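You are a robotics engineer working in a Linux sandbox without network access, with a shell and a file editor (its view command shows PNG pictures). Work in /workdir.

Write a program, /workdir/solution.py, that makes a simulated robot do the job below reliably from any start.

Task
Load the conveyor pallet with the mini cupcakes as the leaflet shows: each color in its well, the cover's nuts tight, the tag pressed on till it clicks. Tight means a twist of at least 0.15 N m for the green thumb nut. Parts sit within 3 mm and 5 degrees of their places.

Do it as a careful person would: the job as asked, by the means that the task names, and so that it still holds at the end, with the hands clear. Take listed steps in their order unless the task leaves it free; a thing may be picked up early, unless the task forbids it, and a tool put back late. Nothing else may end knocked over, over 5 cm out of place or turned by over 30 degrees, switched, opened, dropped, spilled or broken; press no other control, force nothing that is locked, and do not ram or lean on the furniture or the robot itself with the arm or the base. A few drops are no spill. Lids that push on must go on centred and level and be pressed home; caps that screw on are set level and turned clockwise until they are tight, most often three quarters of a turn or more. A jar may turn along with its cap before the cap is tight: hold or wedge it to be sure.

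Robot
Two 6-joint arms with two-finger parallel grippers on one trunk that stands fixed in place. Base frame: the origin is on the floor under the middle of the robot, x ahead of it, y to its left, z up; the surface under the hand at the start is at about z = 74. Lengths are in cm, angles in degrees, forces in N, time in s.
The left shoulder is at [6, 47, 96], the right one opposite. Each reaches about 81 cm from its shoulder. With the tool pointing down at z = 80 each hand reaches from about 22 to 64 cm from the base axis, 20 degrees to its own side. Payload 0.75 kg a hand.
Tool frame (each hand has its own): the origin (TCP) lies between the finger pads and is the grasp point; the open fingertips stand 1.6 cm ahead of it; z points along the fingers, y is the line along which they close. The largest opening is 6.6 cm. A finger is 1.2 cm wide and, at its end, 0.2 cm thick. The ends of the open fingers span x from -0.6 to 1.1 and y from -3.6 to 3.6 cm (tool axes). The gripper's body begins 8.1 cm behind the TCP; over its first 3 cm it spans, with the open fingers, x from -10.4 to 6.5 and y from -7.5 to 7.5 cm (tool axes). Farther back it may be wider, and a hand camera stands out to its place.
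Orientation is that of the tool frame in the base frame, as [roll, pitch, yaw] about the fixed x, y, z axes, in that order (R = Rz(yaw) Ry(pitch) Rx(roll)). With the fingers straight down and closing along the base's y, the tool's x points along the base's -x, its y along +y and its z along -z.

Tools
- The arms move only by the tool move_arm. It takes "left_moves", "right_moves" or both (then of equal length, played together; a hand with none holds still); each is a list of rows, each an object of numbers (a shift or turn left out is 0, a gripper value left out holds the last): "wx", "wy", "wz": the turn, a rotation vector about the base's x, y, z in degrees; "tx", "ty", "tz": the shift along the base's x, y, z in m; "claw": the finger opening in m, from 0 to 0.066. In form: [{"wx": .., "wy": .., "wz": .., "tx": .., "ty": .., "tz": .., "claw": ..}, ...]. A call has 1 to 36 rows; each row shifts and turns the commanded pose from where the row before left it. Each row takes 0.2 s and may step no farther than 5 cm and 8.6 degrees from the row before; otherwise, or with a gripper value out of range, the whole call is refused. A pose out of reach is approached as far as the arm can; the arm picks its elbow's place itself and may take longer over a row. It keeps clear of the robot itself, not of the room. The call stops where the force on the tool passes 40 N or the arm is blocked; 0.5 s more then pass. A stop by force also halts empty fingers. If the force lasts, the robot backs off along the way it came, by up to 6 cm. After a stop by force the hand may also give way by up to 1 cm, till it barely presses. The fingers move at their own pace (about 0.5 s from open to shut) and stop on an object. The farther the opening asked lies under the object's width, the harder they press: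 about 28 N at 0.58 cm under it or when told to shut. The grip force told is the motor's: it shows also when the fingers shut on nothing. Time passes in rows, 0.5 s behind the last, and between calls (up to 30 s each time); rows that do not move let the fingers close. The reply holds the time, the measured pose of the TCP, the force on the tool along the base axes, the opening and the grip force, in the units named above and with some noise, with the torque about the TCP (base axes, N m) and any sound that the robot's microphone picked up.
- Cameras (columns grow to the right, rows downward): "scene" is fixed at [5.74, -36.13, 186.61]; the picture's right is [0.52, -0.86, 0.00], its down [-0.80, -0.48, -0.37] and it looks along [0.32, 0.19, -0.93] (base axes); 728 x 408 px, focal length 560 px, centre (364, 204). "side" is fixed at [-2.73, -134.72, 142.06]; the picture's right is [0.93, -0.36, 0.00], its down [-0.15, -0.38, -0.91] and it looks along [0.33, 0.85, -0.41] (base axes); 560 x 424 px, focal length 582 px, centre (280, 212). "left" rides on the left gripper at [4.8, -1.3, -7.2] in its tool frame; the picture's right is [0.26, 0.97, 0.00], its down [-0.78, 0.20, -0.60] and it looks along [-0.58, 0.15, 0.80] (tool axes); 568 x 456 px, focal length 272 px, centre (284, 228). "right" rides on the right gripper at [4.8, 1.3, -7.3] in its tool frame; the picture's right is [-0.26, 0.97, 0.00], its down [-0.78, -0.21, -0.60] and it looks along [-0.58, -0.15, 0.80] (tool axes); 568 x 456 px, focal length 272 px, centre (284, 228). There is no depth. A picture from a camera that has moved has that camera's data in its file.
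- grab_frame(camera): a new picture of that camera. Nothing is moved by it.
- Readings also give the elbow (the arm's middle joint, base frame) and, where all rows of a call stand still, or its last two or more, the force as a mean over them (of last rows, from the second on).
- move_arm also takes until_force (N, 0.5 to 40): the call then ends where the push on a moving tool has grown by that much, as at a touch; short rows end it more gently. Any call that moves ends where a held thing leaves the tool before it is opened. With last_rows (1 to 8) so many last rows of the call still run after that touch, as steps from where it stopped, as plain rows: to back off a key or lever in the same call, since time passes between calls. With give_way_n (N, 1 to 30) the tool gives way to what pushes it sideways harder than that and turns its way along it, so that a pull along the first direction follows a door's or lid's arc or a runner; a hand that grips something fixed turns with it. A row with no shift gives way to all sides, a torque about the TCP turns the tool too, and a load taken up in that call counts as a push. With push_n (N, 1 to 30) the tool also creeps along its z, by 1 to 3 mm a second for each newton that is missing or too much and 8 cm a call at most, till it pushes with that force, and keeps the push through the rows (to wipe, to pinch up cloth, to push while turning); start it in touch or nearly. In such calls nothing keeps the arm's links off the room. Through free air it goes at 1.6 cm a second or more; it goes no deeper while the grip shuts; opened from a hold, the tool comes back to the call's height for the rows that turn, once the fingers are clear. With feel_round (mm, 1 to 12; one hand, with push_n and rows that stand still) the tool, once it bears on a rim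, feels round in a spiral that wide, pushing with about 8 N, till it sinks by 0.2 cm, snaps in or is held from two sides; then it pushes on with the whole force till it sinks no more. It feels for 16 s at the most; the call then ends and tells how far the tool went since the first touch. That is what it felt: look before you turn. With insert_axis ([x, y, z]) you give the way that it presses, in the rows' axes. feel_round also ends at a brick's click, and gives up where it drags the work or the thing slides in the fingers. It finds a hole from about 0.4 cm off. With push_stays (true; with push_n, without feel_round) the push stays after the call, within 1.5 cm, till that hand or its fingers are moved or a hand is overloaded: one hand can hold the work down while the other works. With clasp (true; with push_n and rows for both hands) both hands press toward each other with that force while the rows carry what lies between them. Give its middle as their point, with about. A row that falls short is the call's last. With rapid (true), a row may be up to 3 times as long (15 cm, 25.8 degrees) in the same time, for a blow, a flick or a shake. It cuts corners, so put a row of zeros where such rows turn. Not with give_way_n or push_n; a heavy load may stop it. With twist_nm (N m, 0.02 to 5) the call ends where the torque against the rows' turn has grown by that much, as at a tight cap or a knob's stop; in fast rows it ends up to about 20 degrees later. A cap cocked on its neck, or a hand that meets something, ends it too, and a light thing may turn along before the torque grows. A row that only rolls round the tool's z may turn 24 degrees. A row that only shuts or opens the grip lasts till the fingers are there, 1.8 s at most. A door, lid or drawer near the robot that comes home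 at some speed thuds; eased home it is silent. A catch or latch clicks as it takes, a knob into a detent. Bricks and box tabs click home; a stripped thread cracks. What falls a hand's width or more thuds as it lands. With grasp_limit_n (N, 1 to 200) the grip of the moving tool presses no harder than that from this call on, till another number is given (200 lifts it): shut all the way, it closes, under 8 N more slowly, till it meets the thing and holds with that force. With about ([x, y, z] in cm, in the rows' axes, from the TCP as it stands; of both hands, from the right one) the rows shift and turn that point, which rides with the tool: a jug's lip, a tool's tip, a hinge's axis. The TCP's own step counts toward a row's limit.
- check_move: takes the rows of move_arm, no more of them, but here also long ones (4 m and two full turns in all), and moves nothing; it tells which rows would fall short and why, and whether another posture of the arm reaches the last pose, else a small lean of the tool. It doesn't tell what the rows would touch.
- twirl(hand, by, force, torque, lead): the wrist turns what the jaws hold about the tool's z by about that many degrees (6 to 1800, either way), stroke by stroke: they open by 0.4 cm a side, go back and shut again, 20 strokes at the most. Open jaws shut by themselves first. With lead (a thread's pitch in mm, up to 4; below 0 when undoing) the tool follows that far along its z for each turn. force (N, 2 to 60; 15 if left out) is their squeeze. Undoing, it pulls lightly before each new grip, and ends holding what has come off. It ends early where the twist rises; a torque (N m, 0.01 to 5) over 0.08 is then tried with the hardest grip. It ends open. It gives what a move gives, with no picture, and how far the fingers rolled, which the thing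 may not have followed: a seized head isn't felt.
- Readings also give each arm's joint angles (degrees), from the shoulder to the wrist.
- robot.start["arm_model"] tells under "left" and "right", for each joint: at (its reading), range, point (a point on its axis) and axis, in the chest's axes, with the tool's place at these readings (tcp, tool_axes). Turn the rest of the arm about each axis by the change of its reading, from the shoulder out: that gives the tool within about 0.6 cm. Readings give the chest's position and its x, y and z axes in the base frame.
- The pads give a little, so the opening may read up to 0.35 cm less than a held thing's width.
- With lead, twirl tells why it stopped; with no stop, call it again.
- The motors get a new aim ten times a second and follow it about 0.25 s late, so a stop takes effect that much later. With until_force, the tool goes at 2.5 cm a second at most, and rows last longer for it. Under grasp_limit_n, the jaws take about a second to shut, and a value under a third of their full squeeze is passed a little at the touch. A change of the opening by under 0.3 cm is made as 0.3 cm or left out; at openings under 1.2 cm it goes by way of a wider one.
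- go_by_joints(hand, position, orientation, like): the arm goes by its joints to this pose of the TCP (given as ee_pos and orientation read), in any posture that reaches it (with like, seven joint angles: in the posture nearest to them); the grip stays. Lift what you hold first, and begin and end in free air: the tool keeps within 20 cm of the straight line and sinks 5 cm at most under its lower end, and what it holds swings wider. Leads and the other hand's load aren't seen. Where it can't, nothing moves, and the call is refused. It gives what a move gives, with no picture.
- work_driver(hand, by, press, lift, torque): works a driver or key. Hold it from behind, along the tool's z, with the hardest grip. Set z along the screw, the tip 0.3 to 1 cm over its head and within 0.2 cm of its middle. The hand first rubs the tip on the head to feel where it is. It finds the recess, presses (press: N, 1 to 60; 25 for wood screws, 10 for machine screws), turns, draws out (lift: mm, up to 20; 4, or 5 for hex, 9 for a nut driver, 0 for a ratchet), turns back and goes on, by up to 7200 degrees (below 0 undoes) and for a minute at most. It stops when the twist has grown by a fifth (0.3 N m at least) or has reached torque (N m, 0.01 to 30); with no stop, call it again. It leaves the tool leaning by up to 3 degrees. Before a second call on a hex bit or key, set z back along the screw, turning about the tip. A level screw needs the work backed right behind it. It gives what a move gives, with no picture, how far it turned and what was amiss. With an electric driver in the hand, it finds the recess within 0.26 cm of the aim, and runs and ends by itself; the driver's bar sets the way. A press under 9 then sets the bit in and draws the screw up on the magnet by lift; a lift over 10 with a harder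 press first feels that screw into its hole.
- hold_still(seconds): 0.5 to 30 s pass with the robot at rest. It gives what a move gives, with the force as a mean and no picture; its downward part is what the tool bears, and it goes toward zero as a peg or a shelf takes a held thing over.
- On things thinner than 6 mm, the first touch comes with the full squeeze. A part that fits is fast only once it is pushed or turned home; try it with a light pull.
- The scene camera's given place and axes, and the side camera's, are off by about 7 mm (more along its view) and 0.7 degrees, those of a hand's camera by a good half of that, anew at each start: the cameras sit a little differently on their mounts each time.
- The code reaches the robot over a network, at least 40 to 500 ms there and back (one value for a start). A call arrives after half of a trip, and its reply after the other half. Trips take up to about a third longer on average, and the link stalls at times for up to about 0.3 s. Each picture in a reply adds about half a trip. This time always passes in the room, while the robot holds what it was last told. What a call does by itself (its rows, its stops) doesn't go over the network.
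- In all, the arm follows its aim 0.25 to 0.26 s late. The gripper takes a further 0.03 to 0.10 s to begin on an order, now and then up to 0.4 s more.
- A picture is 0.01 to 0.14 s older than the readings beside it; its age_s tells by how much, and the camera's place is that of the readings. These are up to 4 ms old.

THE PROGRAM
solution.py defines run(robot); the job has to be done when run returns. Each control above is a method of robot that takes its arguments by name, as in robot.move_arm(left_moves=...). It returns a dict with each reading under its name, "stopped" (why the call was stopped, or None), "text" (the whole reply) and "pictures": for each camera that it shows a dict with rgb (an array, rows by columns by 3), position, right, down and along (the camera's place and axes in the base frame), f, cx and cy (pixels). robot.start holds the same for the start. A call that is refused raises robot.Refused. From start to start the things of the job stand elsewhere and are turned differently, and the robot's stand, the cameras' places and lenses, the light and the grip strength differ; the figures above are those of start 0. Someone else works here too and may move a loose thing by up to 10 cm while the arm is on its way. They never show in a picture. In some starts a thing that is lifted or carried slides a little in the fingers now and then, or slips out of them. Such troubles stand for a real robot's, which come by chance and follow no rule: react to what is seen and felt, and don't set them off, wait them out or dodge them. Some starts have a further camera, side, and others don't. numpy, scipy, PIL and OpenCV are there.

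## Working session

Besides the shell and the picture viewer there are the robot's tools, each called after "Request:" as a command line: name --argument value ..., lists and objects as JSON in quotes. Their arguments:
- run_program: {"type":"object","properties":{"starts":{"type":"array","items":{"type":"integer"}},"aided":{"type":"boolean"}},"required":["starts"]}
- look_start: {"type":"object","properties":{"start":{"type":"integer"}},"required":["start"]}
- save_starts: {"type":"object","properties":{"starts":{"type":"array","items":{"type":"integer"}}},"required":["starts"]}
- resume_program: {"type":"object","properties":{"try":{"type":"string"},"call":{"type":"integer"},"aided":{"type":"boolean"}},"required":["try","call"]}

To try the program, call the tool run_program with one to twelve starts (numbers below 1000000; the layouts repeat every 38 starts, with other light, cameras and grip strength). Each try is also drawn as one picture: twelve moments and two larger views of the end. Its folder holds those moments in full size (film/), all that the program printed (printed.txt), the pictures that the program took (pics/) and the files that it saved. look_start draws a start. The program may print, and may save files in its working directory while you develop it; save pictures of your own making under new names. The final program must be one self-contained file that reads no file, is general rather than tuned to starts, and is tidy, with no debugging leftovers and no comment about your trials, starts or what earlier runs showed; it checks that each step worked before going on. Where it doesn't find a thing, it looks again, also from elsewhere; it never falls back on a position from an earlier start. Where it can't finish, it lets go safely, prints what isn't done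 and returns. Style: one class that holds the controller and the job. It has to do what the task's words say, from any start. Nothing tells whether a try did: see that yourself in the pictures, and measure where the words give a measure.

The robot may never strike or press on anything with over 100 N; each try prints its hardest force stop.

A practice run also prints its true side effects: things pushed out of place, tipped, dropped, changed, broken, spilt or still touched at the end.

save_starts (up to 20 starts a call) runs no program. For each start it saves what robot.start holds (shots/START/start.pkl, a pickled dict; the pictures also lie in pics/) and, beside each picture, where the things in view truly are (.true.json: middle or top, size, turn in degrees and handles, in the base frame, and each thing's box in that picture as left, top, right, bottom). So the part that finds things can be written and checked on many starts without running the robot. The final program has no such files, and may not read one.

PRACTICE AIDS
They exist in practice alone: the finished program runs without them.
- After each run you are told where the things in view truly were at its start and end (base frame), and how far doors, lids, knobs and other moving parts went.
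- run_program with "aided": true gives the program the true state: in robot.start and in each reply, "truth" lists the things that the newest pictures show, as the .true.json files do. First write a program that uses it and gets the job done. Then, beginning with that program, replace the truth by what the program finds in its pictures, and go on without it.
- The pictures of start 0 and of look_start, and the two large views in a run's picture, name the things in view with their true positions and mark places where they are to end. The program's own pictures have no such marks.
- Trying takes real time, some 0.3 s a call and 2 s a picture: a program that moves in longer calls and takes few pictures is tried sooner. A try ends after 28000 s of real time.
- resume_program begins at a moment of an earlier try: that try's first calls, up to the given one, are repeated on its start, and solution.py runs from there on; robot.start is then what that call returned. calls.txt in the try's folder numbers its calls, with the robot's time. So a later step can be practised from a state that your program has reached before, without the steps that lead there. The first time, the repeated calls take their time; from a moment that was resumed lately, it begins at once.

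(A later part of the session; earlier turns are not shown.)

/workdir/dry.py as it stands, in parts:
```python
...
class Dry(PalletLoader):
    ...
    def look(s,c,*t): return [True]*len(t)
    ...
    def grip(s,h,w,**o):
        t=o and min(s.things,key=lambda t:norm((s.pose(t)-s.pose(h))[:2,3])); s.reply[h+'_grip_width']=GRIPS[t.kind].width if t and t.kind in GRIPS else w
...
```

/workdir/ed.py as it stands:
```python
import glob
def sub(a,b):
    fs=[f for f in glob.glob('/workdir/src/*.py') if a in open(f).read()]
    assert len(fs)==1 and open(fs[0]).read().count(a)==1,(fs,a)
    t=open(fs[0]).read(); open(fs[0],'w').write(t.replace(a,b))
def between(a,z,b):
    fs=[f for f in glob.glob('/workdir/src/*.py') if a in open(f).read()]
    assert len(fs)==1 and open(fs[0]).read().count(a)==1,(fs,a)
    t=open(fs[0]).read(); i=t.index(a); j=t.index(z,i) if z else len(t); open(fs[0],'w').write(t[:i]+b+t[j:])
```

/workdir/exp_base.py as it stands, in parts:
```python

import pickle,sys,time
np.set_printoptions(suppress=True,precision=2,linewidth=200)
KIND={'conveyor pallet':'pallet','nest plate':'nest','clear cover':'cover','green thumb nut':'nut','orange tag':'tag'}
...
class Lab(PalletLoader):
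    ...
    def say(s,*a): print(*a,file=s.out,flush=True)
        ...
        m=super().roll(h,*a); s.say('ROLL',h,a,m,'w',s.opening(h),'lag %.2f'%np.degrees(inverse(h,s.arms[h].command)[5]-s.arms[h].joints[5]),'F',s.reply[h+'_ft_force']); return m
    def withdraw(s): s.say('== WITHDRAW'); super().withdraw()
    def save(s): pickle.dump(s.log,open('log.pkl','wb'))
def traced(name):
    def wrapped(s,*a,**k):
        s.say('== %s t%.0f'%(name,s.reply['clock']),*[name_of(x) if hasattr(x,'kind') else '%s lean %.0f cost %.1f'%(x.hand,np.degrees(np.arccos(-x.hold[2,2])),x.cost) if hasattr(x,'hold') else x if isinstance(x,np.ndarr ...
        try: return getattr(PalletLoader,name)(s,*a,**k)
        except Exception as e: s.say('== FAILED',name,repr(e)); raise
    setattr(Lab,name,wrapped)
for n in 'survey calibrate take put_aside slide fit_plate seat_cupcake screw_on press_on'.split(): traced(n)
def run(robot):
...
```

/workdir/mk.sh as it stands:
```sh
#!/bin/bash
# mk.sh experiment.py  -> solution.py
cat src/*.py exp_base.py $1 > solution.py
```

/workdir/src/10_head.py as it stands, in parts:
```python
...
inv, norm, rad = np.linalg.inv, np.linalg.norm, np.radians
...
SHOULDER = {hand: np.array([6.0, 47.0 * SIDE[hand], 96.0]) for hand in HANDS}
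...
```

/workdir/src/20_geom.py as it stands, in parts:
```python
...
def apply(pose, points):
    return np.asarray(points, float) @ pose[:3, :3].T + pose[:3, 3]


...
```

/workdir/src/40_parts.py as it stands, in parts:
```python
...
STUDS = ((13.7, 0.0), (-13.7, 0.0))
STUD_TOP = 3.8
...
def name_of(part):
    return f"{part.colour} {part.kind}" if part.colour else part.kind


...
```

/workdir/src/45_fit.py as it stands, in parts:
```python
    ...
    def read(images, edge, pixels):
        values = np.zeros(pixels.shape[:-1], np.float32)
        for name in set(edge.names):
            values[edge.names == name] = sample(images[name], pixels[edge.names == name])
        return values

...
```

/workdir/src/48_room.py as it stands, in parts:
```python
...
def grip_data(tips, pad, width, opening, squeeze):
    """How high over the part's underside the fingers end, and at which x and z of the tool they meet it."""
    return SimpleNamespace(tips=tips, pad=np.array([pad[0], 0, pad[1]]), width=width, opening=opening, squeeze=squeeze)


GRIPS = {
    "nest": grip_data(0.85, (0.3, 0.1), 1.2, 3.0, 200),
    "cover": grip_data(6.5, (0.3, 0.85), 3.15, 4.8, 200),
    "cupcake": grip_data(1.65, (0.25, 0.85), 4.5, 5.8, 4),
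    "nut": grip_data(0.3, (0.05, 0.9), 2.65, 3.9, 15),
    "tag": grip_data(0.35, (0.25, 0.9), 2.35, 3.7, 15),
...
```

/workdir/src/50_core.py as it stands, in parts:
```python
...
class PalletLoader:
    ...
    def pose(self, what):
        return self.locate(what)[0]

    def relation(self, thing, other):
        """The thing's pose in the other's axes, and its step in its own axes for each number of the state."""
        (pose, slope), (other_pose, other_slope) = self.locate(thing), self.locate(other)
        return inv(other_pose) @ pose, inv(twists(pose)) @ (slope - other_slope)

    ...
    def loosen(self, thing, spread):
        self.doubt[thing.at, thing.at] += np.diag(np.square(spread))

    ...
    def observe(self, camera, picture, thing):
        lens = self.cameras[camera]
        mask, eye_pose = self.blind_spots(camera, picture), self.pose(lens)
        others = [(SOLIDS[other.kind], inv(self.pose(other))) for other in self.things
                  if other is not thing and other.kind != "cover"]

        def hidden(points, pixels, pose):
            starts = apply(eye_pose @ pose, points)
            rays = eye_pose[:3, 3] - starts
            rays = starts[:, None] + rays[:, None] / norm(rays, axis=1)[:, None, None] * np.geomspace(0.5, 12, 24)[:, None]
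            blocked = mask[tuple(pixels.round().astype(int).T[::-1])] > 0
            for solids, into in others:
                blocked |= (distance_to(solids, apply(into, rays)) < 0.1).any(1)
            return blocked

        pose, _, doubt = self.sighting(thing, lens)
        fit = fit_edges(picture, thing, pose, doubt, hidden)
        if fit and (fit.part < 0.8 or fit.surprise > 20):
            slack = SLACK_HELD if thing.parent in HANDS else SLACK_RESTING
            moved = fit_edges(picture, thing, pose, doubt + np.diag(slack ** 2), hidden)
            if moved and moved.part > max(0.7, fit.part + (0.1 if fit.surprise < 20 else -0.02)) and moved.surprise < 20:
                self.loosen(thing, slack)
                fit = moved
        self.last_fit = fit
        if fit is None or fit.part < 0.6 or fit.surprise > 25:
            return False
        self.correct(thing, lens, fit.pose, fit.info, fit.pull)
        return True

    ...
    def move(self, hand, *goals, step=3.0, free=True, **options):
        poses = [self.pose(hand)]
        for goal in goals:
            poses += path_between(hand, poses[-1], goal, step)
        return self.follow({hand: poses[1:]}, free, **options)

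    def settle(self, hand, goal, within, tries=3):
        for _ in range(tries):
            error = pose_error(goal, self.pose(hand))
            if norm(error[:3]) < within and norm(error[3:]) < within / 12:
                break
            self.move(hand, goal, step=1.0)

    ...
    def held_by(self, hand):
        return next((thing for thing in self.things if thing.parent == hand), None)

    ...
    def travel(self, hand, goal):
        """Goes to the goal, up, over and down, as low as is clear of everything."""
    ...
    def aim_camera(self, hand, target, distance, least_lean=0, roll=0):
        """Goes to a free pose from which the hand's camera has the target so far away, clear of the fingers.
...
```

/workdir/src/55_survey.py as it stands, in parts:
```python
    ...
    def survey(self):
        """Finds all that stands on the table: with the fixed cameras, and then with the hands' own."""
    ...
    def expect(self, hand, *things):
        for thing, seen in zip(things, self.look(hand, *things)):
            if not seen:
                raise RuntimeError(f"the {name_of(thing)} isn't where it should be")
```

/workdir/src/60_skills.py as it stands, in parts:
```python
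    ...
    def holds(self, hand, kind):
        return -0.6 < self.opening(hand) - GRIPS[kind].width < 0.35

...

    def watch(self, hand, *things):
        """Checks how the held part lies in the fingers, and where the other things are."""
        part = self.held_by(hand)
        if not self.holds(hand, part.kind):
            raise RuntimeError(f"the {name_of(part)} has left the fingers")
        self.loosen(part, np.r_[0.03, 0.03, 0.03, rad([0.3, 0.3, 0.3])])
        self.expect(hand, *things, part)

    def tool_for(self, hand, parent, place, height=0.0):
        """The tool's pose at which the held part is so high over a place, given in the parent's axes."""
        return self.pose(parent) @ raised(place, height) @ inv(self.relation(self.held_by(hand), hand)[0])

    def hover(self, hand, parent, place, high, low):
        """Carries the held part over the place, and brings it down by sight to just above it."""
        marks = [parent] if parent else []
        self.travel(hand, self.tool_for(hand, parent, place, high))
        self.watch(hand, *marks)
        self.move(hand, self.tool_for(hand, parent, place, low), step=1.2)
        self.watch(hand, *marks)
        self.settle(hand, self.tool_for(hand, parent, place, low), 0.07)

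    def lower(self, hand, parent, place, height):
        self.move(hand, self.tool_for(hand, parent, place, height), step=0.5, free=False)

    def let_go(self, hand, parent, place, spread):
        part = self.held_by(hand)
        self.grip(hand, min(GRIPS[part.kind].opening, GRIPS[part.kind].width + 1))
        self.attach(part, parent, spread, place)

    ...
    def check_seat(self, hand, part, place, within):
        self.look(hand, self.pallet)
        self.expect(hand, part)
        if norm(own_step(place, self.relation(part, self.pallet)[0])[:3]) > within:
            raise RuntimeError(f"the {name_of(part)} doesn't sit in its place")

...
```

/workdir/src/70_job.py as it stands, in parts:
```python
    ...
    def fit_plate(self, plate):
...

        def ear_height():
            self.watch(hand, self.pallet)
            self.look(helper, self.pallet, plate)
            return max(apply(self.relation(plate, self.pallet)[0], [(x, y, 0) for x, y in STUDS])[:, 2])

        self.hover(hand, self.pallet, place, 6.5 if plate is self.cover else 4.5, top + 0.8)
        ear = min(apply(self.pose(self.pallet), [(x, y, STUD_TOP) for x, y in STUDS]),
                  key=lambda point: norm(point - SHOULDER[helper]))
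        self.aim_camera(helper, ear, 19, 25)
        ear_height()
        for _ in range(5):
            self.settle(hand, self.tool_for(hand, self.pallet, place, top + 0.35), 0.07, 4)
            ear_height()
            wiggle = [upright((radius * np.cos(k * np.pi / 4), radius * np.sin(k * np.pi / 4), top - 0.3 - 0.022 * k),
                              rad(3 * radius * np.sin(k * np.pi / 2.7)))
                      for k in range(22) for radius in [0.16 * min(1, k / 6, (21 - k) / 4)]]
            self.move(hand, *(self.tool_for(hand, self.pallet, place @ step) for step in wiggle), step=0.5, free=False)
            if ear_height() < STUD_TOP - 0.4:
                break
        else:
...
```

```bash
cd /workdir && sed -n 34,45p runs/017*/calls.txt; cat > solution.py <<'E'
def run(robot):
    def show(t,r): print(t, r['clock'], r['right_grip_width'], r['right_grasp_force'], r['stopped'])
    show('start',robot.start)
    for lim in (1,2,3,4):
        r=robot.move_arm(right_moves=[{'claw':0.0}],grasp_limit_n=lim); show('lim %s'%lim,r)
        if lim==1: print(r['text']); print(list(r))
        for k in range(4): show('   ',robot.hold_still(seconds=0.7))
        robot.move_arm(right_moves=[{'claw':0.058}])
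    for c in (4.8,4.5,4.2):
        r=robot.move_arm(right_moves=[{'claw':c/100}],grasp_limit_n=200); show('claw %s'%c,r)
        for k in range(2): show('   ',robot.hold_still(seconds=0.7))
        robot.move_arm(right_moves=[{'claw':0.058}])
    robot.move_arm(right_moves=[{'tz':0.03}]*3)
E
```

```text
34 85.4 s grab_frame
35 95.4 s move_arm
36 99.7 s move_arm
37 100.0 s grab_frame
38 102.6 s move_arm
39 102.9 s grab_frame
40 105.5 s move_arm
41 105.9 s grab_frame
42 107.8 s move_arm
43 109.9 s move_arm
44 112.2 s move_arm
45 113.5 s move_arm
```

Request:
resume_program --try "017_start9" --call 42 --aided true

```text
start 9: the program ran to its end; ended at 166 s after 37 calls; force stops 0; side effects: none; picture: runs/018_start9/film.png
truly, at the start (base frame, cm): conveyor pallet middle [49.7, -7.8, 75.9], turned -94.0 degrees; nest plate middle [48.0, -44.2, 75.8], turned 13.0 degrees; pink mini cupcake middle [27.1, -27.2, 76.7], turned 177.0 degrees; white mini cupcake middle [30.8, 12.9, 76.7], turned -68.0 degrees; brown mini cupcake middle [33.2, -4.8, 76.7], turned -1.0 degrees; white mini cupcake middle [35.5, -11.6, 76.7], turned 24.0 degrees; brown mini cupcake middle [28.5, 2.6, 76.7], turned -38.0 degrees; pink mini cupcake middle [26.8, -20.1, 76.7], turned -85.0 degrees; clear cover middle [39.0, 33.7, 77.9], turned 157.0 degrees; green thumb nut middle [28.2, -13.9, 74.8], turned -113.0 degrees; green thumb nut middle [47.2, 14.5, 74.8], turned -149.0 degrees; orange tag middle [41.5, -30.1, 74.9], turned 151.0 degrees; cupcake pallet leaflet middle [73.3, -8.1, 87.3], turned -97.0 degrees
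truly, at the end (base frame, cm): conveyor pallet middle [49.7, -7.8, 75.9], turned -94.0 degrees; nest plate middle [48.0, -44.2, 75.8], turned 13.0 degrees; pink mini cupcake middle [27.1, -27.2, 76.7], turned 177.0 degrees; white mini cupcake middle [30.8, 12.9, 76.7], turned -68.0 degrees; brown mini cupcake middle [38.7, -1.8, 76.7], turned 11.0 degrees; white mini cupcake middle [35.5, -11.6, 76.7], turned 24.0 degrees; brown mini cupcake middle [28.5, 2.6, 76.7], turned -38.0 degrees; pink mini cupcake middle [26.8, -20.1, 76.7], turned -85.0 degrees; clear cover middle [39.0, 33.7, 77.9], turned 157.0 degrees; green thumb nut middle [28.2, -13.9, 74.8], turned -113.0 degrees; green thumb nut middle [47.2, 14.5, 74.8], turned -149.0 degrees; orange tag middle [41.5, -30.1, 74.9], turned 151.0 degrees; cupcake pallet leaflet middle [73.3, -8.1, 87.3], turned -97.0 degrees
start 107.8 5.8 0.0 None
lim 1 109.9 4.33 0.9 None
clock: 109.9
left_ee_pos: [0.33, 19.29, 100.18]
left_orientation: [-177.3, 2.1, 82.3]
left_ft_force: [0.0, -0.7, -0.3]
left_mean force: [0.04, 0.56, 0.11]
left_moment: [0.01, 0.03, 0.02]
left_grip_width: 6.6
left_grasp_force: 0.1
left_joint angles: [99.7, -14.6, 0.0, 117.0, 2.7, 75.5, 1.3]
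left_elbow: [6.3, 48.82, 126.5]
right_ee_pos: [38.77, -1.5, 77.06]
right_orientation: [-178.5, 0.8, -128.3]
right_ft_force: [1.2, 1.4, -0.3]
right_mean force: [1.01, 1.19, -0.49]
right_moment: [0.07, 0.0, -0.02]
right_grip_width: 4.33
right_grasp_force: 0.9
right_joint angles: [54.8, 55.2, 0.0, 56.7, -1.7, 67.4, 3.7]
right_elbow: [22.2, -24.1, 108.19]
right joints allow a turn about the tool's z of: [170.0, -180.0]
chest position: [0.01, -0.0, 96.0]
chest axes: [[1.0, 0.0, 0.0], [0.0, 1.0, 0.0], [0.0, 0.0, 1.0]]
['stopped', 'text', 'clock', 'left_ee_pos', 'left_orientation', 'left_ft_force', 'left_mean force', 'left_moment', 'left_grip_width', 'left_grasp_force', 'left_joint angles', 'left_elbow', 'right_ee_pos', 'right_orientation', 'right_ft_force', 'right_mean force', 'right_moment', 'right_grip_width', 'right_grasp_force', 'right_joint angles', 'right_elbow', "right joints allow a turn about the tool's z of", 'chest position', 'chest axes', 'truth', 'pictures']
    111.5 4.33 1.0 None
    113.1 4.33 0.7 None
    114.7 4.33 0.9 None
    116.2 4.33 0.9 None
lim 2 119.6 4.27 1.8 None
    121.2 3.84 3.5 None
    122.8 3.88 4.4 None
    124.3 3.88 3.7 None
    125.9 3.88 4.5 None
lim 3 129.1 4.3 6.5 None
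    130.6 4.04 2.5 None
    132.2 4.04 2.7 None
    133.8 4.04 2.4 None
    135.4 4.04 2.7 None
lim 4 138.7 4.15 7.6 None
    140.3 3.84 4.9 None
    141.9 3.84 4.4 None
    143.5 3.84 4.0 None
    145.1 3.84 4.8 None
claw 4.8 147.8 4.84 0.0 None
    149.4 4.84 0.2 None
    151.0 4.84 0.0 None
claw 4.5 153.6 4.54 0.1 None
    155.1 4.54 0.1 None
    156.7 4.54 0.0 None
claw 4.2 159.7 4.22 0.9 stopped in row 1 (right hand): the held thing left the tool; the commanded pose is now the measured one
    161.2 4.24 1.2 None
    162.8 4.24 1.4 None
```

```bash
cd /workdir && cat > solution.py <<'E'
def run(robot):
    def show(t,r): print(t, r['clock'], r['right_grip_width'], r['right_grasp_force'], r['stopped'], r.get('heard'))
    for lim in (5,6,8,10):
        r=robot.move_arm(right_moves=[{'claw':0.0}],grasp_limit_n=lim); show('lim %s'%lim,r)
        for k in range(2): show('   ',robot.hold_still(seconds=0.7))
        robot.move_arm(right_moves=[{'claw':0.058}])
    r=robot.move_arm(right_moves=[{'claw':0.0}],grasp_limit_n=1); show('lim 1',r)
    robot.move_arm(right_moves=[{'claw':0.058}])
    robot.move_arm(right_moves=[{'tz':0.03}]*3)
E
```

```text
(no output)
```

Request:
resume_program --try "017_start9" --call 42 --aided true

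```text
start 9: the program ran to its end; ended at 140 s after 19 calls; force stops 0; side effects: none; picture: runs/019_start9/film.png
truly, at the start (base frame, cm): conveyor pallet middle [49.7, -7.8, 75.9], turned -94.0 degrees; nest plate middle [48.0, -44.2, 75.8], turned 13.0 degrees; pink mini cupcake middle [27.1, -27.2, 76.7], turned 177.0 degrees; white mini cupcake middle [30.8, 12.9, 76.7], turned -68.0 degrees; brown mini cupcake middle [33.2, -4.8, 76.7], turned -1.0 degrees; white mini cupcake middle [35.5, -11.6, 76.7], turned 24.0 degrees; brown mini cupcake middle [28.5, 2.6, 76.7], turned -38.0 degrees; pink mini cupcake middle [26.8, -20.1, 76.7], turned -85.0 degrees; clear cover middle [39.0, 33.7, 77.9], turned 157.0 degrees; green thumb nut middle [28.2, -13.9, 74.8], turned -113.0 degrees; green thumb nut middle [47.2, 14.5, 74.8], turned -149.0 degrees; orange tag middle [41.5, -30.1, 74.9], turned 151.0 degrees; cupcake pallet leaflet middle [73.3, -8.1, 87.3], turned -97.0 degrees
truly, at the end (base frame, cm): conveyor pallet middle [49.7, -7.8, 75.9], turned -94.0 degrees; nest plate middle [48.0, -44.2, 75.8], turned 13.0 degrees; pink mini cupcake middle [27.1, -27.2, 76.7], turned 177.0 degrees; white mini cupcake middle [30.8, 12.9, 76.7], turned -68.0 degrees; brown mini cupcake middle [38.7, -1.9, 76.7], turned 10.0 degrees; white mini cupcake middle [35.5, -11.6, 76.7], turned 24.0 degrees; brown mini cupcake middle [28.5, 2.6, 76.7], turned -38.0 degrees; pink mini cupcake middle [26.8, -20.1, 76.7], turned -85.0 degrees; clear cover middle [39.0, 33.7, 77.9], turned 157.0 degrees; green thumb nut middle [28.2, -13.9, 74.8], turned -113.0 degrees; green thumb nut middle [47.2, 14.5, 74.8], turned -149.0 degrees;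 orange tag middle [41.5, -30.1, 74.9], turned 151.0 degrees; cupcake pallet leaflet middle [73.3, -8.1, 87.3], turned -97.0 degrees
lim 5 110.4 4.02 3.4 None None
    112.1 4.0 2.9 None None
    113.7 4.0 2.9 None None
lim 6 117.6 3.97 3.7 None None
    119.2 3.96 3.3 None None
    120.8 3.96 3.9 None None
lim 8 124.1 4.14 7.2 None None
    125.7 3.74 6.0 None None
    127.3 3.74 6.0 None None
lim 10 130.7 4.1 6.3 None None
    132.2 3.66 7.7 None None
    133.8 3.62 8.6 None None
lim 1 137.2 4.34 0.9 None None
```

```bash
cd /workdir && python3 - <<'E'
from ed import *
sub('"cupcake": grip_data(1.65, (0.25, 0.85), 4.5, 5.8, 4)','"cupcake": grip_data(1.65, (0.25, 0.85), 4.1, 5.8, 4)')
sub('self.grip(hand, min(GRIPS[part.kind].opening, GRIPS[part.kind].width + 1))','self.grip(hand, GRIPS[part.kind].opening)')
E
./mk.sh e0.py
```

```text
(no output)
```

Request:
run_program --starts '[9]' --aided true

```text
start 9: the program ran to its end; ended at 459 s after 207 calls; force stops 0; side effects: none; picture: runs/020_start9/film.png
truly, at the start (base frame, cm): conveyor pallet middle [49.7, -7.8, 75.9], turned -94.0 degrees; nest plate middle [48.0, -44.2, 75.8], turned 13.0 degrees; pink mini cupcake middle [27.1, -27.2, 76.7], turned 177.0 degrees; white mini cupcake middle [30.8, 12.9, 76.7], turned -68.0 degrees; brown mini cupcake middle [33.2, -4.8, 76.7], turned -1.0 degrees; white mini cupcake middle [35.5, -11.6, 76.7], turned 24.0 degrees; brown mini cupcake middle [28.5, 2.6, 76.7], turned -38.0 degrees; pink mini cupcake middle [26.8, -20.1, 76.7], turned -85.0 degrees; clear cover middle [39.0, 33.7, 77.9], turned 157.0 degrees; green thumb nut middle [28.2, -13.9, 74.8], turned -113.0 degrees; green thumb nut middle [47.2, 14.5, 74.8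], turned -149.0 degrees; orange tag middle [41.5, -30.1, 74.9], turned 151.0 degrees; cupcake pallet leaflet middle [73.3, -8.1, 87.3], turned -97.0 degrees
truly, at the end (base frame, cm): conveyor pallet middle [41.1, -4.9, 75.9], turned -94.0 degrees; nest plate middle [47.9, -44.0, 75.8], turned 13.0 degrees; pink mini cupcake middle [27.1, -27.2, 76.7], turned 177.0 degrees; white mini cupcake middle [30.8, 12.9, 76.7], turned -68.0 degrees; brown mini cupcake middle [29.0, -38.4, 76.7], turned -46.0 degrees; white mini cupcake middle [34.8, -27.9, 76.7], turned 8.0 degrees; brown mini cupcake middle [28.5, 2.6, 76.7], turned -38.0 degrees; pink mini cupcake middle [26.8, -20.1, 76.7], turned -85.0 degrees; clear cover middle [39.0, 33.7, 77.9], turned 157.0 degrees; green thumb nut middle [28.2, -13.9, 74.8], turned -113.0 degrees; green thumb nut middle [47.2, 14.5, 74.8], turned -149.0 degrees; orange tag middle [41.5, -30.1, 74.9], turned 151.0 degrees
At 230 s: the pallet isn't where it should be
At 280 s: the pallet isn't where it should be
At 330 s: the pallet isn't where it should be
At 385 s: the pallet isn't where it should be
At 436 s: the pallet isn't where it should be
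Not done: nest, pink cupcake, white cupcake, brown cupcake, white cupcake, brown cupcake, pink cupcake, cover, green nut, green nut, orange tag
```

```bash
cd /workdir; awk '/== put_aside t85/{f=1} f' runs/020*/log.txt | cut -c1-200 | sed -n 1,95p
```

```text
(no output)
```

View /workdir/runs/020_start9/film.png

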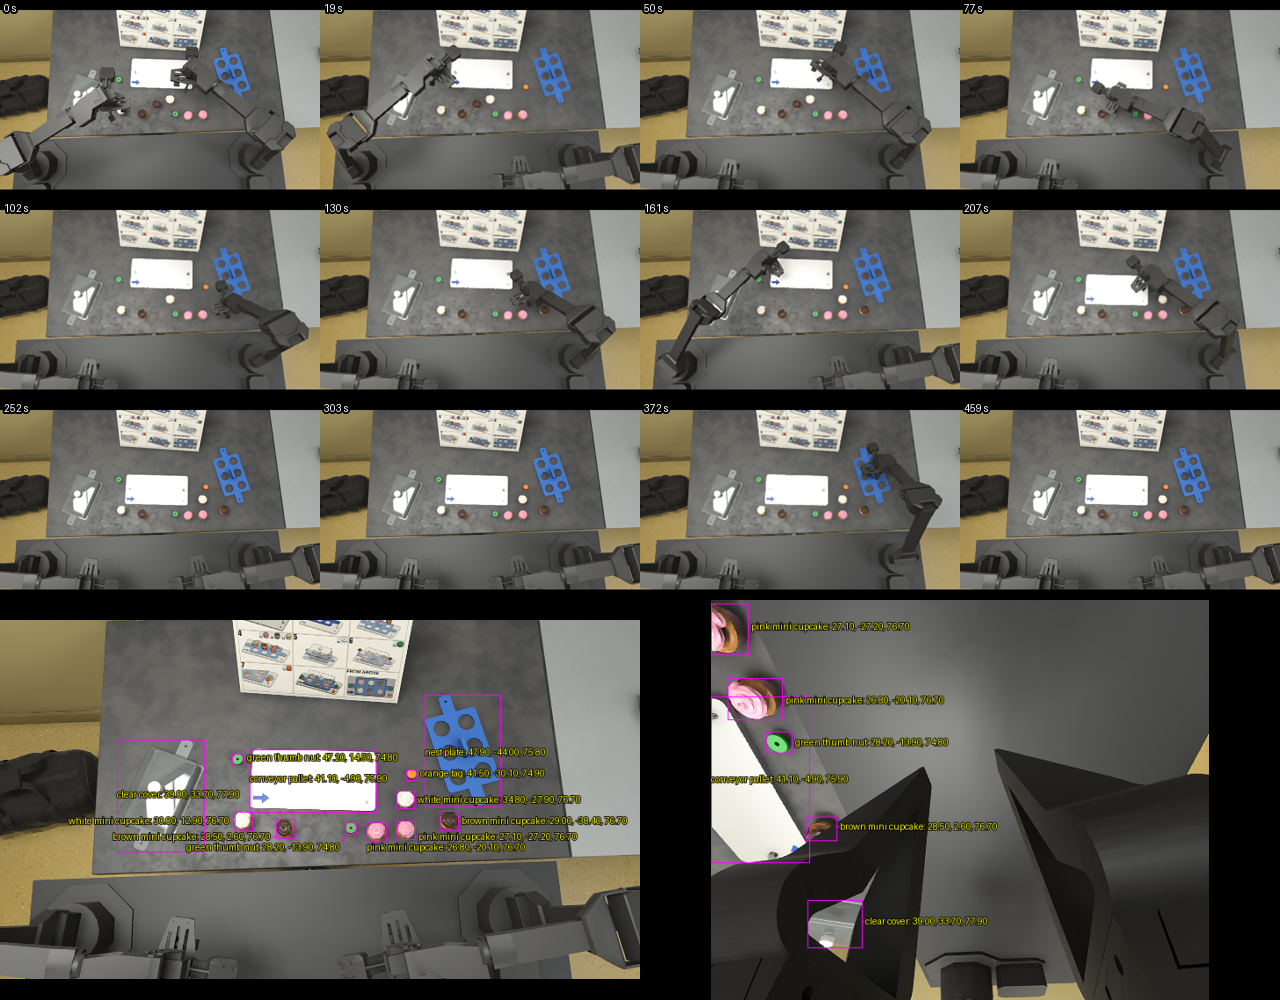

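```bash
cd /workdir && awk '/== put_aside/{f=1} f' runs/020*/log.txt | cut -c1-190 | sed -n 1,110p
```

```text
== put_aside t64 brown cupcake [-9.  3.  0.] 
== take t64 brown cupcake right lean 0 cost 0.7
t74 travel<reach_for<take right [33.01 -4.4  86.2 ] err [ 0.23 -0.15 -0.06] [-0.   0.3 -0.3] F [0.7, 1.8, -0.3] w 5.8 
   #12 reach_for right brown cupcake ok p0.96 l228 s1 true [33.2, -4.8, 76.7] tilt 0 off [-0.34  0.09  0.  ]
t77 reach_for<take<put_aside right [32.98 -4.49 81.7 ] err [-0.04  0.09 -0.08] [ 0.1 -0.1  0.2] F [-1.0, -1.7, 0.0] w 5.8 
   #13 reach_for right brown cupcake ok p0.92 l276 s0 true [33.2, -4.8, 76.7] tilt 0 off [-0.37  0.06  0.  ]
t80 reach_for<take<put_aside right [32.96 -4.52 77.2 ] err [-0.01  0.06  0.04] [ 0.1 -0.   0.1] F [-2.0, -2.2, -1.0] w 5.8 
   #14 reach_for right brown cupcake ok p0.99 l336 s0 true [33.2, -4.8, 76.7] tilt 0 off [-0.37  0.04  0.  ]
GRIP right cupcake 4.12 8.0
t85 take<put_aside<clear_up right [32.99 -4.65 80.23] err [-0.02  0.01  0.32] [ 0.2 -0.  -0.1] F [3.2, 5.2, -3.1] w 3.76 
   #15 watch right brown cupcake ok p0.88 l154 s1 true [33.2, -4.9, 79.4] tilt 0 off [-0.27  0.21 -0.31] rel [0.03 0.13 3.53] tl 1.5
t92 travel<hover<set_down right [ 28.9  -37.93  80.53] err [0.16 0.14 0.06] [ 0.1 -0.2  0.1] F [2.1, -0.1, -1.3] w 3.76 
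   #16 watch right brown cupcake ok p0.92 l171 s0 true [28.9, -38.2, 79.9] tilt 2 off [-0.23  0.12 -0.29] rel [-0.03  0.19  3.55] tl 1.8
t94 hover<set_down<put_aside right [ 28.91 -37.89  79.26] err [0.11 0.   0.05] [ 0.2 -0.1 -0.1] F [0.1, 0.1, 0.1] w 3.76 
   #17 watch right brown cupcake ok p0.90 l188 s1 true [29.0, -38.0, 78.6] tilt 4 off [-0.41  0.13 -0.28] rel [-0.05  0.36  3.57] tl 2.7
t97 settle<hover<set_down right [ 29.06 -37.93  79.28] err [ 0.06  0.01 -0.04] [-0.  -0.1  0. ] F [1.3, 0.0, -0.9] w 3.76 
t98 settle<hover<set_down right [ 29.06 -37.93  79.28] err [ 0.03 -0.   -0.05] [-0.1 -0.1  0. ] F [-1.5, 0.6, -1.3] w 3.76 
t101 lower<set_down<put_aside right [ 29.06 -37.93  77.58] err [0.08 0.08 0.02] [ 0.1 -0.1  0.2] F [-1.2, 0.3, -2.0] w 3.76 
t104 rise<set_down<put_aside right [ 28.99 -38.01  82.57] err [0.03 0.02 0.03] [ 0.1 -0.2 -0.2] F [-0.8, -1.6, -1.7] w 5.76 
   #18 set_down right brown cupcake ok p0.93 l267 s2 true [29.0, -38.4, 76.7] tilt 0 off [-0.24  0.26  0.  ]
== put_aside t104 white cupcake [-9.  3.  0.] 
== take t104 white cupcake right lean 0 cost 0.7
t112 travel<reach_for<take right [ 35.29 -11.12  86.2 ] err [-0.07  0.13 -0.05] [ 0.   0.3 -0.1] F [-1.7, -3.0, -0.2] w 5.76 
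   #19 reach_for right white cupcake ok p0.97 l232 s0 true [35.5, -11.6, 76.7] tilt 0 off [-0.36  0.27  0.  ]
t115 reach_for<take<put_aside right [ 35.32 -11.15  81.7 ] err [-0.1  -0.11 -0.12] [-0.   0.   0.1] F [-1.0, -1.0, -0.5] w 5.76 
   #20 reach_for right white cupcake ok p1.00 l304 s0 true [35.5, -11.6, 76.7] tilt 0 off [-0.37  0.25  0.  ]
t118 reach_for<take<put_aside right [ 35.31 -11.17  77.2 ] err [-0.11 -0.03 -0.09] [0.1 0.1 0. ] F [-0.2, -1.1, -1.1] w 5.76 
   #21 reach_for right white cupcake ok p0.92 l323 s0 true [35.5, -11.6, 76.7] tilt 0 off [-0.35  0.27  0.  ]
t120 settle<reach_for<take right [ 35.32 -11.16  77.2 ] err [-0.01 -0.01 -0.03] [ 0.  -0.1 -0.1] F [0.0, -1.1, -0.8] w 5.76 
GRIP right cupcake 3.79 1.3
t126 take<put_aside<clear_up right [ 35.4  -11.1   80.23] err [0.   0.06 0.18] [0.1 0.2 0. ] F [3.8, 3.5, -1.3] w 3.74 
   #22 watch right white cupcake ok p0.63 l121 s1 true [35.4, -11.6, 79.5] tilt 0 off [-0.14  0.21  0.  ] rel [ 0.28 -0.05  3.24] tl 0.1
t130 travel<hover<set_down right [ 35.03 -27.24  80.25] err [-0.04 -0.11  0.01] [-0.2  0.4 -0.2] F [3.7, 3.4, -2.4] w 3.74 
   #23 watch right white cupcake ok p0.95 l167 s1 true [35.0, -27.5, 79.7] tilt 1 off [-0.01  0.35 -0.28] rel [0.12 0.08 3.51] tl 0.9
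t132 hover<set_down<put_aside right [ 34.91 -27.39  79.22] err [-0.1   0.08 -0.02] [ 0.2 -0.1  0.1] F [1.9, -0.1, -1.6] w 3.74 
   #24 watch right white cupcake ok p0.88 l153 s0 true [34.9, -27.8, 78.7] tilt 1 off [ 0.02  0.3  -0.28] rel [0.08 0.14 3.52] tl 1.3
t135 settle<hover<set_down right [ 34.93 -27.37  79.22] err [0.2  0.19 0.08] [-0.  -0.4  0.2] F [-4.2, -1.7, 0.0] w 3.74 
t136 settle<hover<set_down right [ 34.93 -27.37  79.22] err [-0.11  0.13  0.01] [0.2 0.1 0.3] F [2.2, -0.1, -0.3] w 3.74 
t138 settle<hover<set_down right [ 34.93 -27.37  79.22] err [-0.02 -0.05 -0.03] [0.  0.2 0. ] F [1.9, 1.5, -1.7] w 3.74 
t140 lower<set_down<put_aside right [ 34.93 -27.37  77.52] err [ 0.05 -0.03  0.03] [ 0.1 -0.1 -0.1] F [0.9, 0.3, -1.5] w 3.76 
t144 rise<set_down<put_aside right [ 34.85 -27.31  82.49] err [0.16 0.02 0.03] [-0.2 -0.1  0.2] F [-1.2, -0.1, -2.3] w 5.75 
   #25 set_down right white cupcake ok p0.92 l265 s1 true [34.8, -27.9, 76.7] tilt 0 off [-0.16  0.39  0.  ]
== slide t144 [-9.  3.  0.] 
t152 travel<park<slide right [  1.  -19.5 100. ] err [0.04 0.01 0.04] [ 0.3  0.1 -0. ] F [0.1, 0.9, -0.5] w 5.75 
t158 travel<reach_for<slide left [49.91  6.7  87.18] err [0.14 0.1  0.1 ] [-0.1 -0.2 -0.1] F [2.2, -2.0, -0.2] w 2.39 
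   #26 reach_for left pallet ok p0.99 l774 s1 true [49.7, -7.8, 75.9] tilt 0 off [-0.28  0.31  0.  ]
t161 reach_for<slide<make_room left [50.19  6.37 82.71] err [-0.07  0.09 -0.05] [-0.1  0.1  0.1] F [0.4, -1.0, -0.2] w 2.39 
   #27 reach_for left pallet ok p0.96 l726 s5 true [49.7, -7.8, 75.9] tilt 0 off [-0.26  0.31  0.  ]
t164 reach_for<slide<make_room left [50.52  6.02 78.23] err [-0.08  0.1  -0.08] [0.2 0.1 0.1] F [5.2, -4.8, -1.5] w 2.39 
   #28 reach_for left pallet ok p0.86 l606 s3 true [49.7, -7.8, 75.9] tilt 0 off [-0.3   0.37  0.  ]
t166 settle<reach_for<slide left [50.48  6.08 78.24] err [ 0.05 -0.09  0.03] [-0.2 -0.1  0. ] F [-6.5, 6.5, -0.1] w 2.39 
t168 settle<reach_for<slide left [50.48  6.08 78.24] err [ 0.07 -0.04 -0.05] [-0.2 -0.1  0.1] F [-10.5, 8.3, 0.0] w 2.39 
t176 travel<reach_for<slide right [ 48.68 -20.91  87.14] err [0.   0.18 0.13] [-0.  -0.1 -0.1] F [-4.7, -3.5, -2.0] w 2.36 
   #29 reach_for right pallet ok p0.99 l513 s0 true [49.7, -7.8, 75.9] tilt 0 off [-0.3   0.37  0.  ]
t179 reach_for<slide<make_room right [ 48.68 -20.91  82.64] err [-0.06 -0.16 -0.18] [-0.1  0.2  0. ] F [-1.3, -0.1, 0.5] w 2.36 
   #30 reach_for right pallet ok p1.00 l477 s1 true [49.7, -7.8, 75.9] tilt 0 off [-0.33  0.36  0.  ]
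t182 reach_for<slide<make_room right [ 48.64 -20.91  78.14] err [ 0.04  0.09 -0.21] [ 0.1  0.2 -0.1] F [-1.8, -1.3, 0.4] w 2.36 
   #31 reach_for right pallet ok p1.00 l417 s2 true [49.7, -7.8, 75.9] tilt 0 off [-0.31  0.36  0.  ]
t184 settle<reach_for<slide right [ 48.66 -20.91  78.14] err [-0.05 -0.04 -0.02] [-0.   0.1  0. ] F [-0.7, -2.0, -0.7] w 2.36 
GRIP left stud 0.52 33.0
GRIP right stud 0.52 33.1
t192 slide<make_room<fill left [41.58  8.96 78.51] err [-0.23  0.04 -0.03] [ 0.6  0.5 -0.1] F [6.5, -7.2, 0.0] w 0.52 
t192 slide<make_room<fill right [ 39.76 -17.9   78.18] err [-0.53  0.15  0.03] [-0.   0.5  0.8] F [2.8, -0.3, 0.2] w 0.52 
t193 slide<make_room<fill left [41.81  8.92 78.54] err [-0.01 -0.    0.  ] [0.1 0.1 0. ] F [6.3, -7.6, 0.2] w 0.52 
t193 slide<make_room<fill right [ 40.29 -18.05  78.15] err [-0.01  0.    0.  ] [ 0.  -0.1  0. ] F [-5.2, -5.3, -0.1] w 0.52 
t199 rise<slide<make_room left [41.89  9.02 86.54] err [ 0.07 -0.06  0.09] [-0.2 -0.  -0. ] F [-0.4, -1.0, -0.1] w 2.42 
   #32 slide left pallet ok p0.99 l631 s0 true [41.1, -4.9, 75.9] tilt 0 off [-0.34  0.37  0.  ]
t202 rise<slide<make_room right [ 40.4  -18.04  86.2 ] err [-0.13 -0.08  0.15] [0.  0.2 0.1] F [2.6, 2.8, 0.0] w 2.42 
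   #33 slide right pallet ok p1.00 l471 s1 true [41.1, -4.9, 75.9] tilt 0 off [-0.31  0.35 -0.  ]
== fit_plate t202 nest
== take t202 nest right lean 0 cost 1.6
t207 travel<park<take left [  1.   19.5 100. ] err [-0.13 -0.05  0.27] [0.1 0.2 0. ] F [1.4, -0.7, -0.5] w 2.42 
t212 travel<reach_for<take right [ 48.12 -43.78  85.4 ] err [-0.05  0.2   0.  ] [ 0.  -0.3  0.1] F [-3.1, -1.0, -1.6] w 3.02 
   #34 reach_for right nest ok p1.00 l1260 s4 true [48.0, -44.2, 75.8] tilt 0 off [-0.19  0.37  0.  ]
t215 reach_for<take<fetch right [ 48.1  -43.76  80.9 ] err [ 0.03 -0.07 -0.09] [0.  0.2 0.1] F [0.1, -0.8, -0.1] w 3.02 
   #35 reach_for right nest ok p0.99 l1388 s0 true [48.0, -44.2, 75.8] tilt 0 off [-0.19  0.36  0.  ]
t218 reach_for<take<fetch right [ 48.1  -43.77  76.4 ] err [-0.06  0.07 -0.03] [-0.   0.2 -0.3] F [-0.1, -0.9, -0.4] w 3.02 
   #36 reach_for right nest ok p0.92 l1257 s1 true [48.0, -44.2, 75.8] tilt 0 off [-0.22  0.34  0.  ]
GRIP right nest 1.13 33.4
t222 take<fetch<fit_plate right [ 48.13 -43.89  79.45] err [ 0.09 -0.02  0.29] [ 0.  -0.2 -0.1] F [3.6, 0.2, -3.5] w 1.13 
   #37 watch right nest ok p0.95 l1078 s0 true [47.9, -44.2, 78.5] tilt 0 off [-0.21  0.33  0.02] rel [0.33 0.09 2.44] tl 0.0
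t230 travel<hover<fit_plate right [40.89 -4.21 82.89] err [ 0.13  0.04 -0.16] [ 0.1 -0.1 -0. ] F [-6.6, -8.2, -2.6] w 1.13 
   #38 watch right pallet BAD p0.17 l16 s0 true [41.1, -4.9, 75.9] tilt 0 off [-0.3   0.37 -0.  ]
   #38 watch right nest ok p0.79 l912 s1 true [41.1, -4.9, 82.4] tilt 0 off [-0.45  0.28  0.01] rel [0.37 0.09 2.44] tl 0.1
== FAILED fit_plate RuntimeError("the pallet isn't where it should be")
== WITHDRAW
t233 rise<withdraw<withdraw right [40.76 -4.25 87.05] err [-0.1  -0.12  0.23] [-0. -0. -0.] F [4.8, 5.4, -2.0] w 1.13 
t240 travel<withdraw<withdraw right [ 48.16 -43.86  78.44] err [-0.07 -0.12  0.05] [-0.1  0.   0. ] F [2.3, 0.3, -1.7] w 1.13 
   #39 withdraw right nest ok p0.92 l1042 s3 true [48.0, -44.1, 77.7] tilt 0 off [-0.13  0.37  0.05] rel [0.35 0.09 2.44] tl 0.1
t243 lower<withdraw<withdraw right [ 48.14 -43.87  76.44] err [ 0.01 -0.1  -0.05] [-0.   0.1 -0. ] F [-1.3, 0.6, -0.4] w 1.13 
t247 rise<withdraw<withdraw right [ 48.12 -43.81  81.5 ] err [-0.15 -0.08 -0.1 ] [-0.1  0.4 -0.2] F [3.7, 0.4, -1.3] w 3.04 
t252 travel<park<withdraw right [  1.  -19.5 100. ] err [ 0.08  0.05 -0.04] [ 0.2 -0.2  0.1] F [-0.5, -2.1, -2.6] w 3.04 
== survey t252
   #40 search scene nest ok p0.99 l707 s0 true [47.9, -44.1, 75.8] tilt 0 off [-0.18  0.36  0.  ]
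   #40 search scene pallet ok p1.00 l464 s0 true [41.1, -4.9, 75.9] tilt 0 off [-0.31  0.36 -0.  ]
   #40 search scene leaflet ok p1.00 l311 s0 
   #40 search scene cover ok p0.94 l422 s0 true [39.0, 33.7, 77.9] tilt 0 off [-0.51  0.35  0.  ]
   #40 search scene pink cupcake ok p1.00 l64 s0 true [27.1, -27.2, 76.7] tilt 0 off [-0.2  0.1  0. ]
   #40 search scene white cupcake ok p1.00 l63 s0 true [34.8, -27.9, 76.7] tilt 0 off [-0.27  0.43  0.  ]
   #40 search scene brown cupcake ok p1.00 l55 s0 true [29.0, -38.4, 76.7] tilt 0 off [-0.25  0.36 -0.  ]
   #40 search scene white cupcake ok p1.00 l64 s0 true [30.8, 12.9, 76.7] tilt 0 off [-0.35  0.32  0.  ]
   #40 search scene brown cupcake ok p1.00 l64 s0 true [28.5, 2.6, 76.7] tilt 0 off [-0.29  0.25 -0.  ]
   #40 search scene pink cupcake ok p1.00 l64 s0 true [26.8, -20.1, 76.7] tilt 0 off [-0.08  0.34  0.  ]
   #40 search scene green nut ok p1.00 l39 s0 true [47.2, 14.5, 74.8] tilt 0 off [-0.41  0.4   0.  ]
   #40 search scene green nut ok p1.00 l40 s0 true [28.2, -13.9, 74.8] tilt 0 off [-0.33  0.28  0.  ]
   #40 search scene orange tag ok p1.00 l37 s0 true [41.5, -30.1, 74.9] tilt 0 off [-0.15  0.24  0.  ]
== fit_plate t252 nest
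== take t252 nest right lean 0 cost 1.6
t260 travel<reach_for<take right [ 48.01 -43.66  85.4 ] err [ 0.19 -0.12  0.05] [ 0.  -0.2  0. ] F [-2.2, -0.4, -2.0] w 3.04 
   #41 reach_for right nest ok p1.00 l1298 s2 true [47.9, -44.1, 75.8] tilt 0 off [-0.18  0.36  0.  ]
```

```bash
cd /workdir && python3 - <<'E'
from ed import *
between('    def watch(self, hand, *things):','    def tool_for','''    def watch(self, hand, *marks):
        """Checks how the held part lies in the fingers. Tells whether the picture shows one of the marks, too."""
        part = self.held_by(hand)
        if not self.holds(hand, part.kind):
            raise RuntimeError(f"the {name_of(part)} has left the fingers")
        self.loosen(part, np.r_[0.03, 0.03, 0.03, rad([0.3, 0.3, 0.3])])
        *shown, held = self.look(hand, *marks, part)
        if not held:
            raise RuntimeError(f"the {name_of(part)} has shifted in the fingers")
        return any(shown)

    def marks(self):
        """What shows where the pallet is."""
        return [self.pallet] + [self.nest] * (self.nest.done and not self.cover.done)

''')
between('        marks = [parent] if parent else []','    def lower','''        marks = self.marks() if parent else []
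        self.travel(hand, self.tool_for(hand, parent, place, high))
        if not self.watch(hand, *marks) and marks:
            raise RuntimeError("the pallet isn't where it should be")
        self.move(hand, self.tool_for(hand, parent, place, low), step=1.2)
        self.watch(hand, *marks)
        self.settle(hand, self.tool_for(hand, parent, place, low), 0.07)

''')
sub('''        self.look(hand, self.pallet)
        self.expect(hand, part)
        if norm(own''','''        seen = self.look(hand, *self.marks(), part)[-1]
        if not seen or norm(own''')
between('        def ear_height():','        for _ in range(5):\n            self.settle(hand, self.tool_for(hand, self.pallet, place, top + 0.35)','''        def ear_height():
            if not any([self.watch(hand, *self.marks()), *self.look(helper, *self.marks(), plate)[:-1]]):
                raise RuntimeError("the pallet isn't where it should be")
            return max(apply(self.relation(plate, self.pallet)[0], [(x, y, 0) for x, y in STUDS])[:, 2])

        self.travel(hand, self.tool_for(hand, self.pallet, place, 6.5 if plate is self.cover else 4.5))
        ear = min(apply(self.pose(self.pallet), [(x, y, STUD_TOP) for x, y in STUDS]),
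                  key=lambda point: norm(point - SHOULDER[helper]))
        self.aim_camera(helper, ear, 19, 25)
        ear_height()
        self.move(hand, self.tool_for(hand, self.pallet, place, top + 0.9), step=1.2)
        ear_height()
''')
sub('if fit is None or fit.part < 0.6 or fit.surprise > 25:','if fit is None or fit.part < 0.6 or fit.length < 20 or fit.surprise > 25:')
E
python3 - <<'E'
t=open('/workdir/exp_base.py').read()
t=t.replace("    def withdraw(s): s.say('== WITHDRAW'); super().withdraw()","""    def withdraw(s): s.say('== WITHDRAW'); super().withdraw()
    def attempt(s,step,*a):
        for again in range(TRIES):
            try:
                if again: s.withdraw(); s.survey()
                step(*a); return True
            except (RuntimeError,s.robot.Refused) as m:
                print(f"At {s.reply['clock']:.0f} s: {m}"); s.say('== MISHAP',m)
        return False""").replace("import pickle,sys,time","import pickle,sys,time\nTRIES=3")
open('/workdir/exp_base.py','w').write(t)
E
./mk.sh e0.py; python3 -c "import solution"
```

```text
(no output)
```

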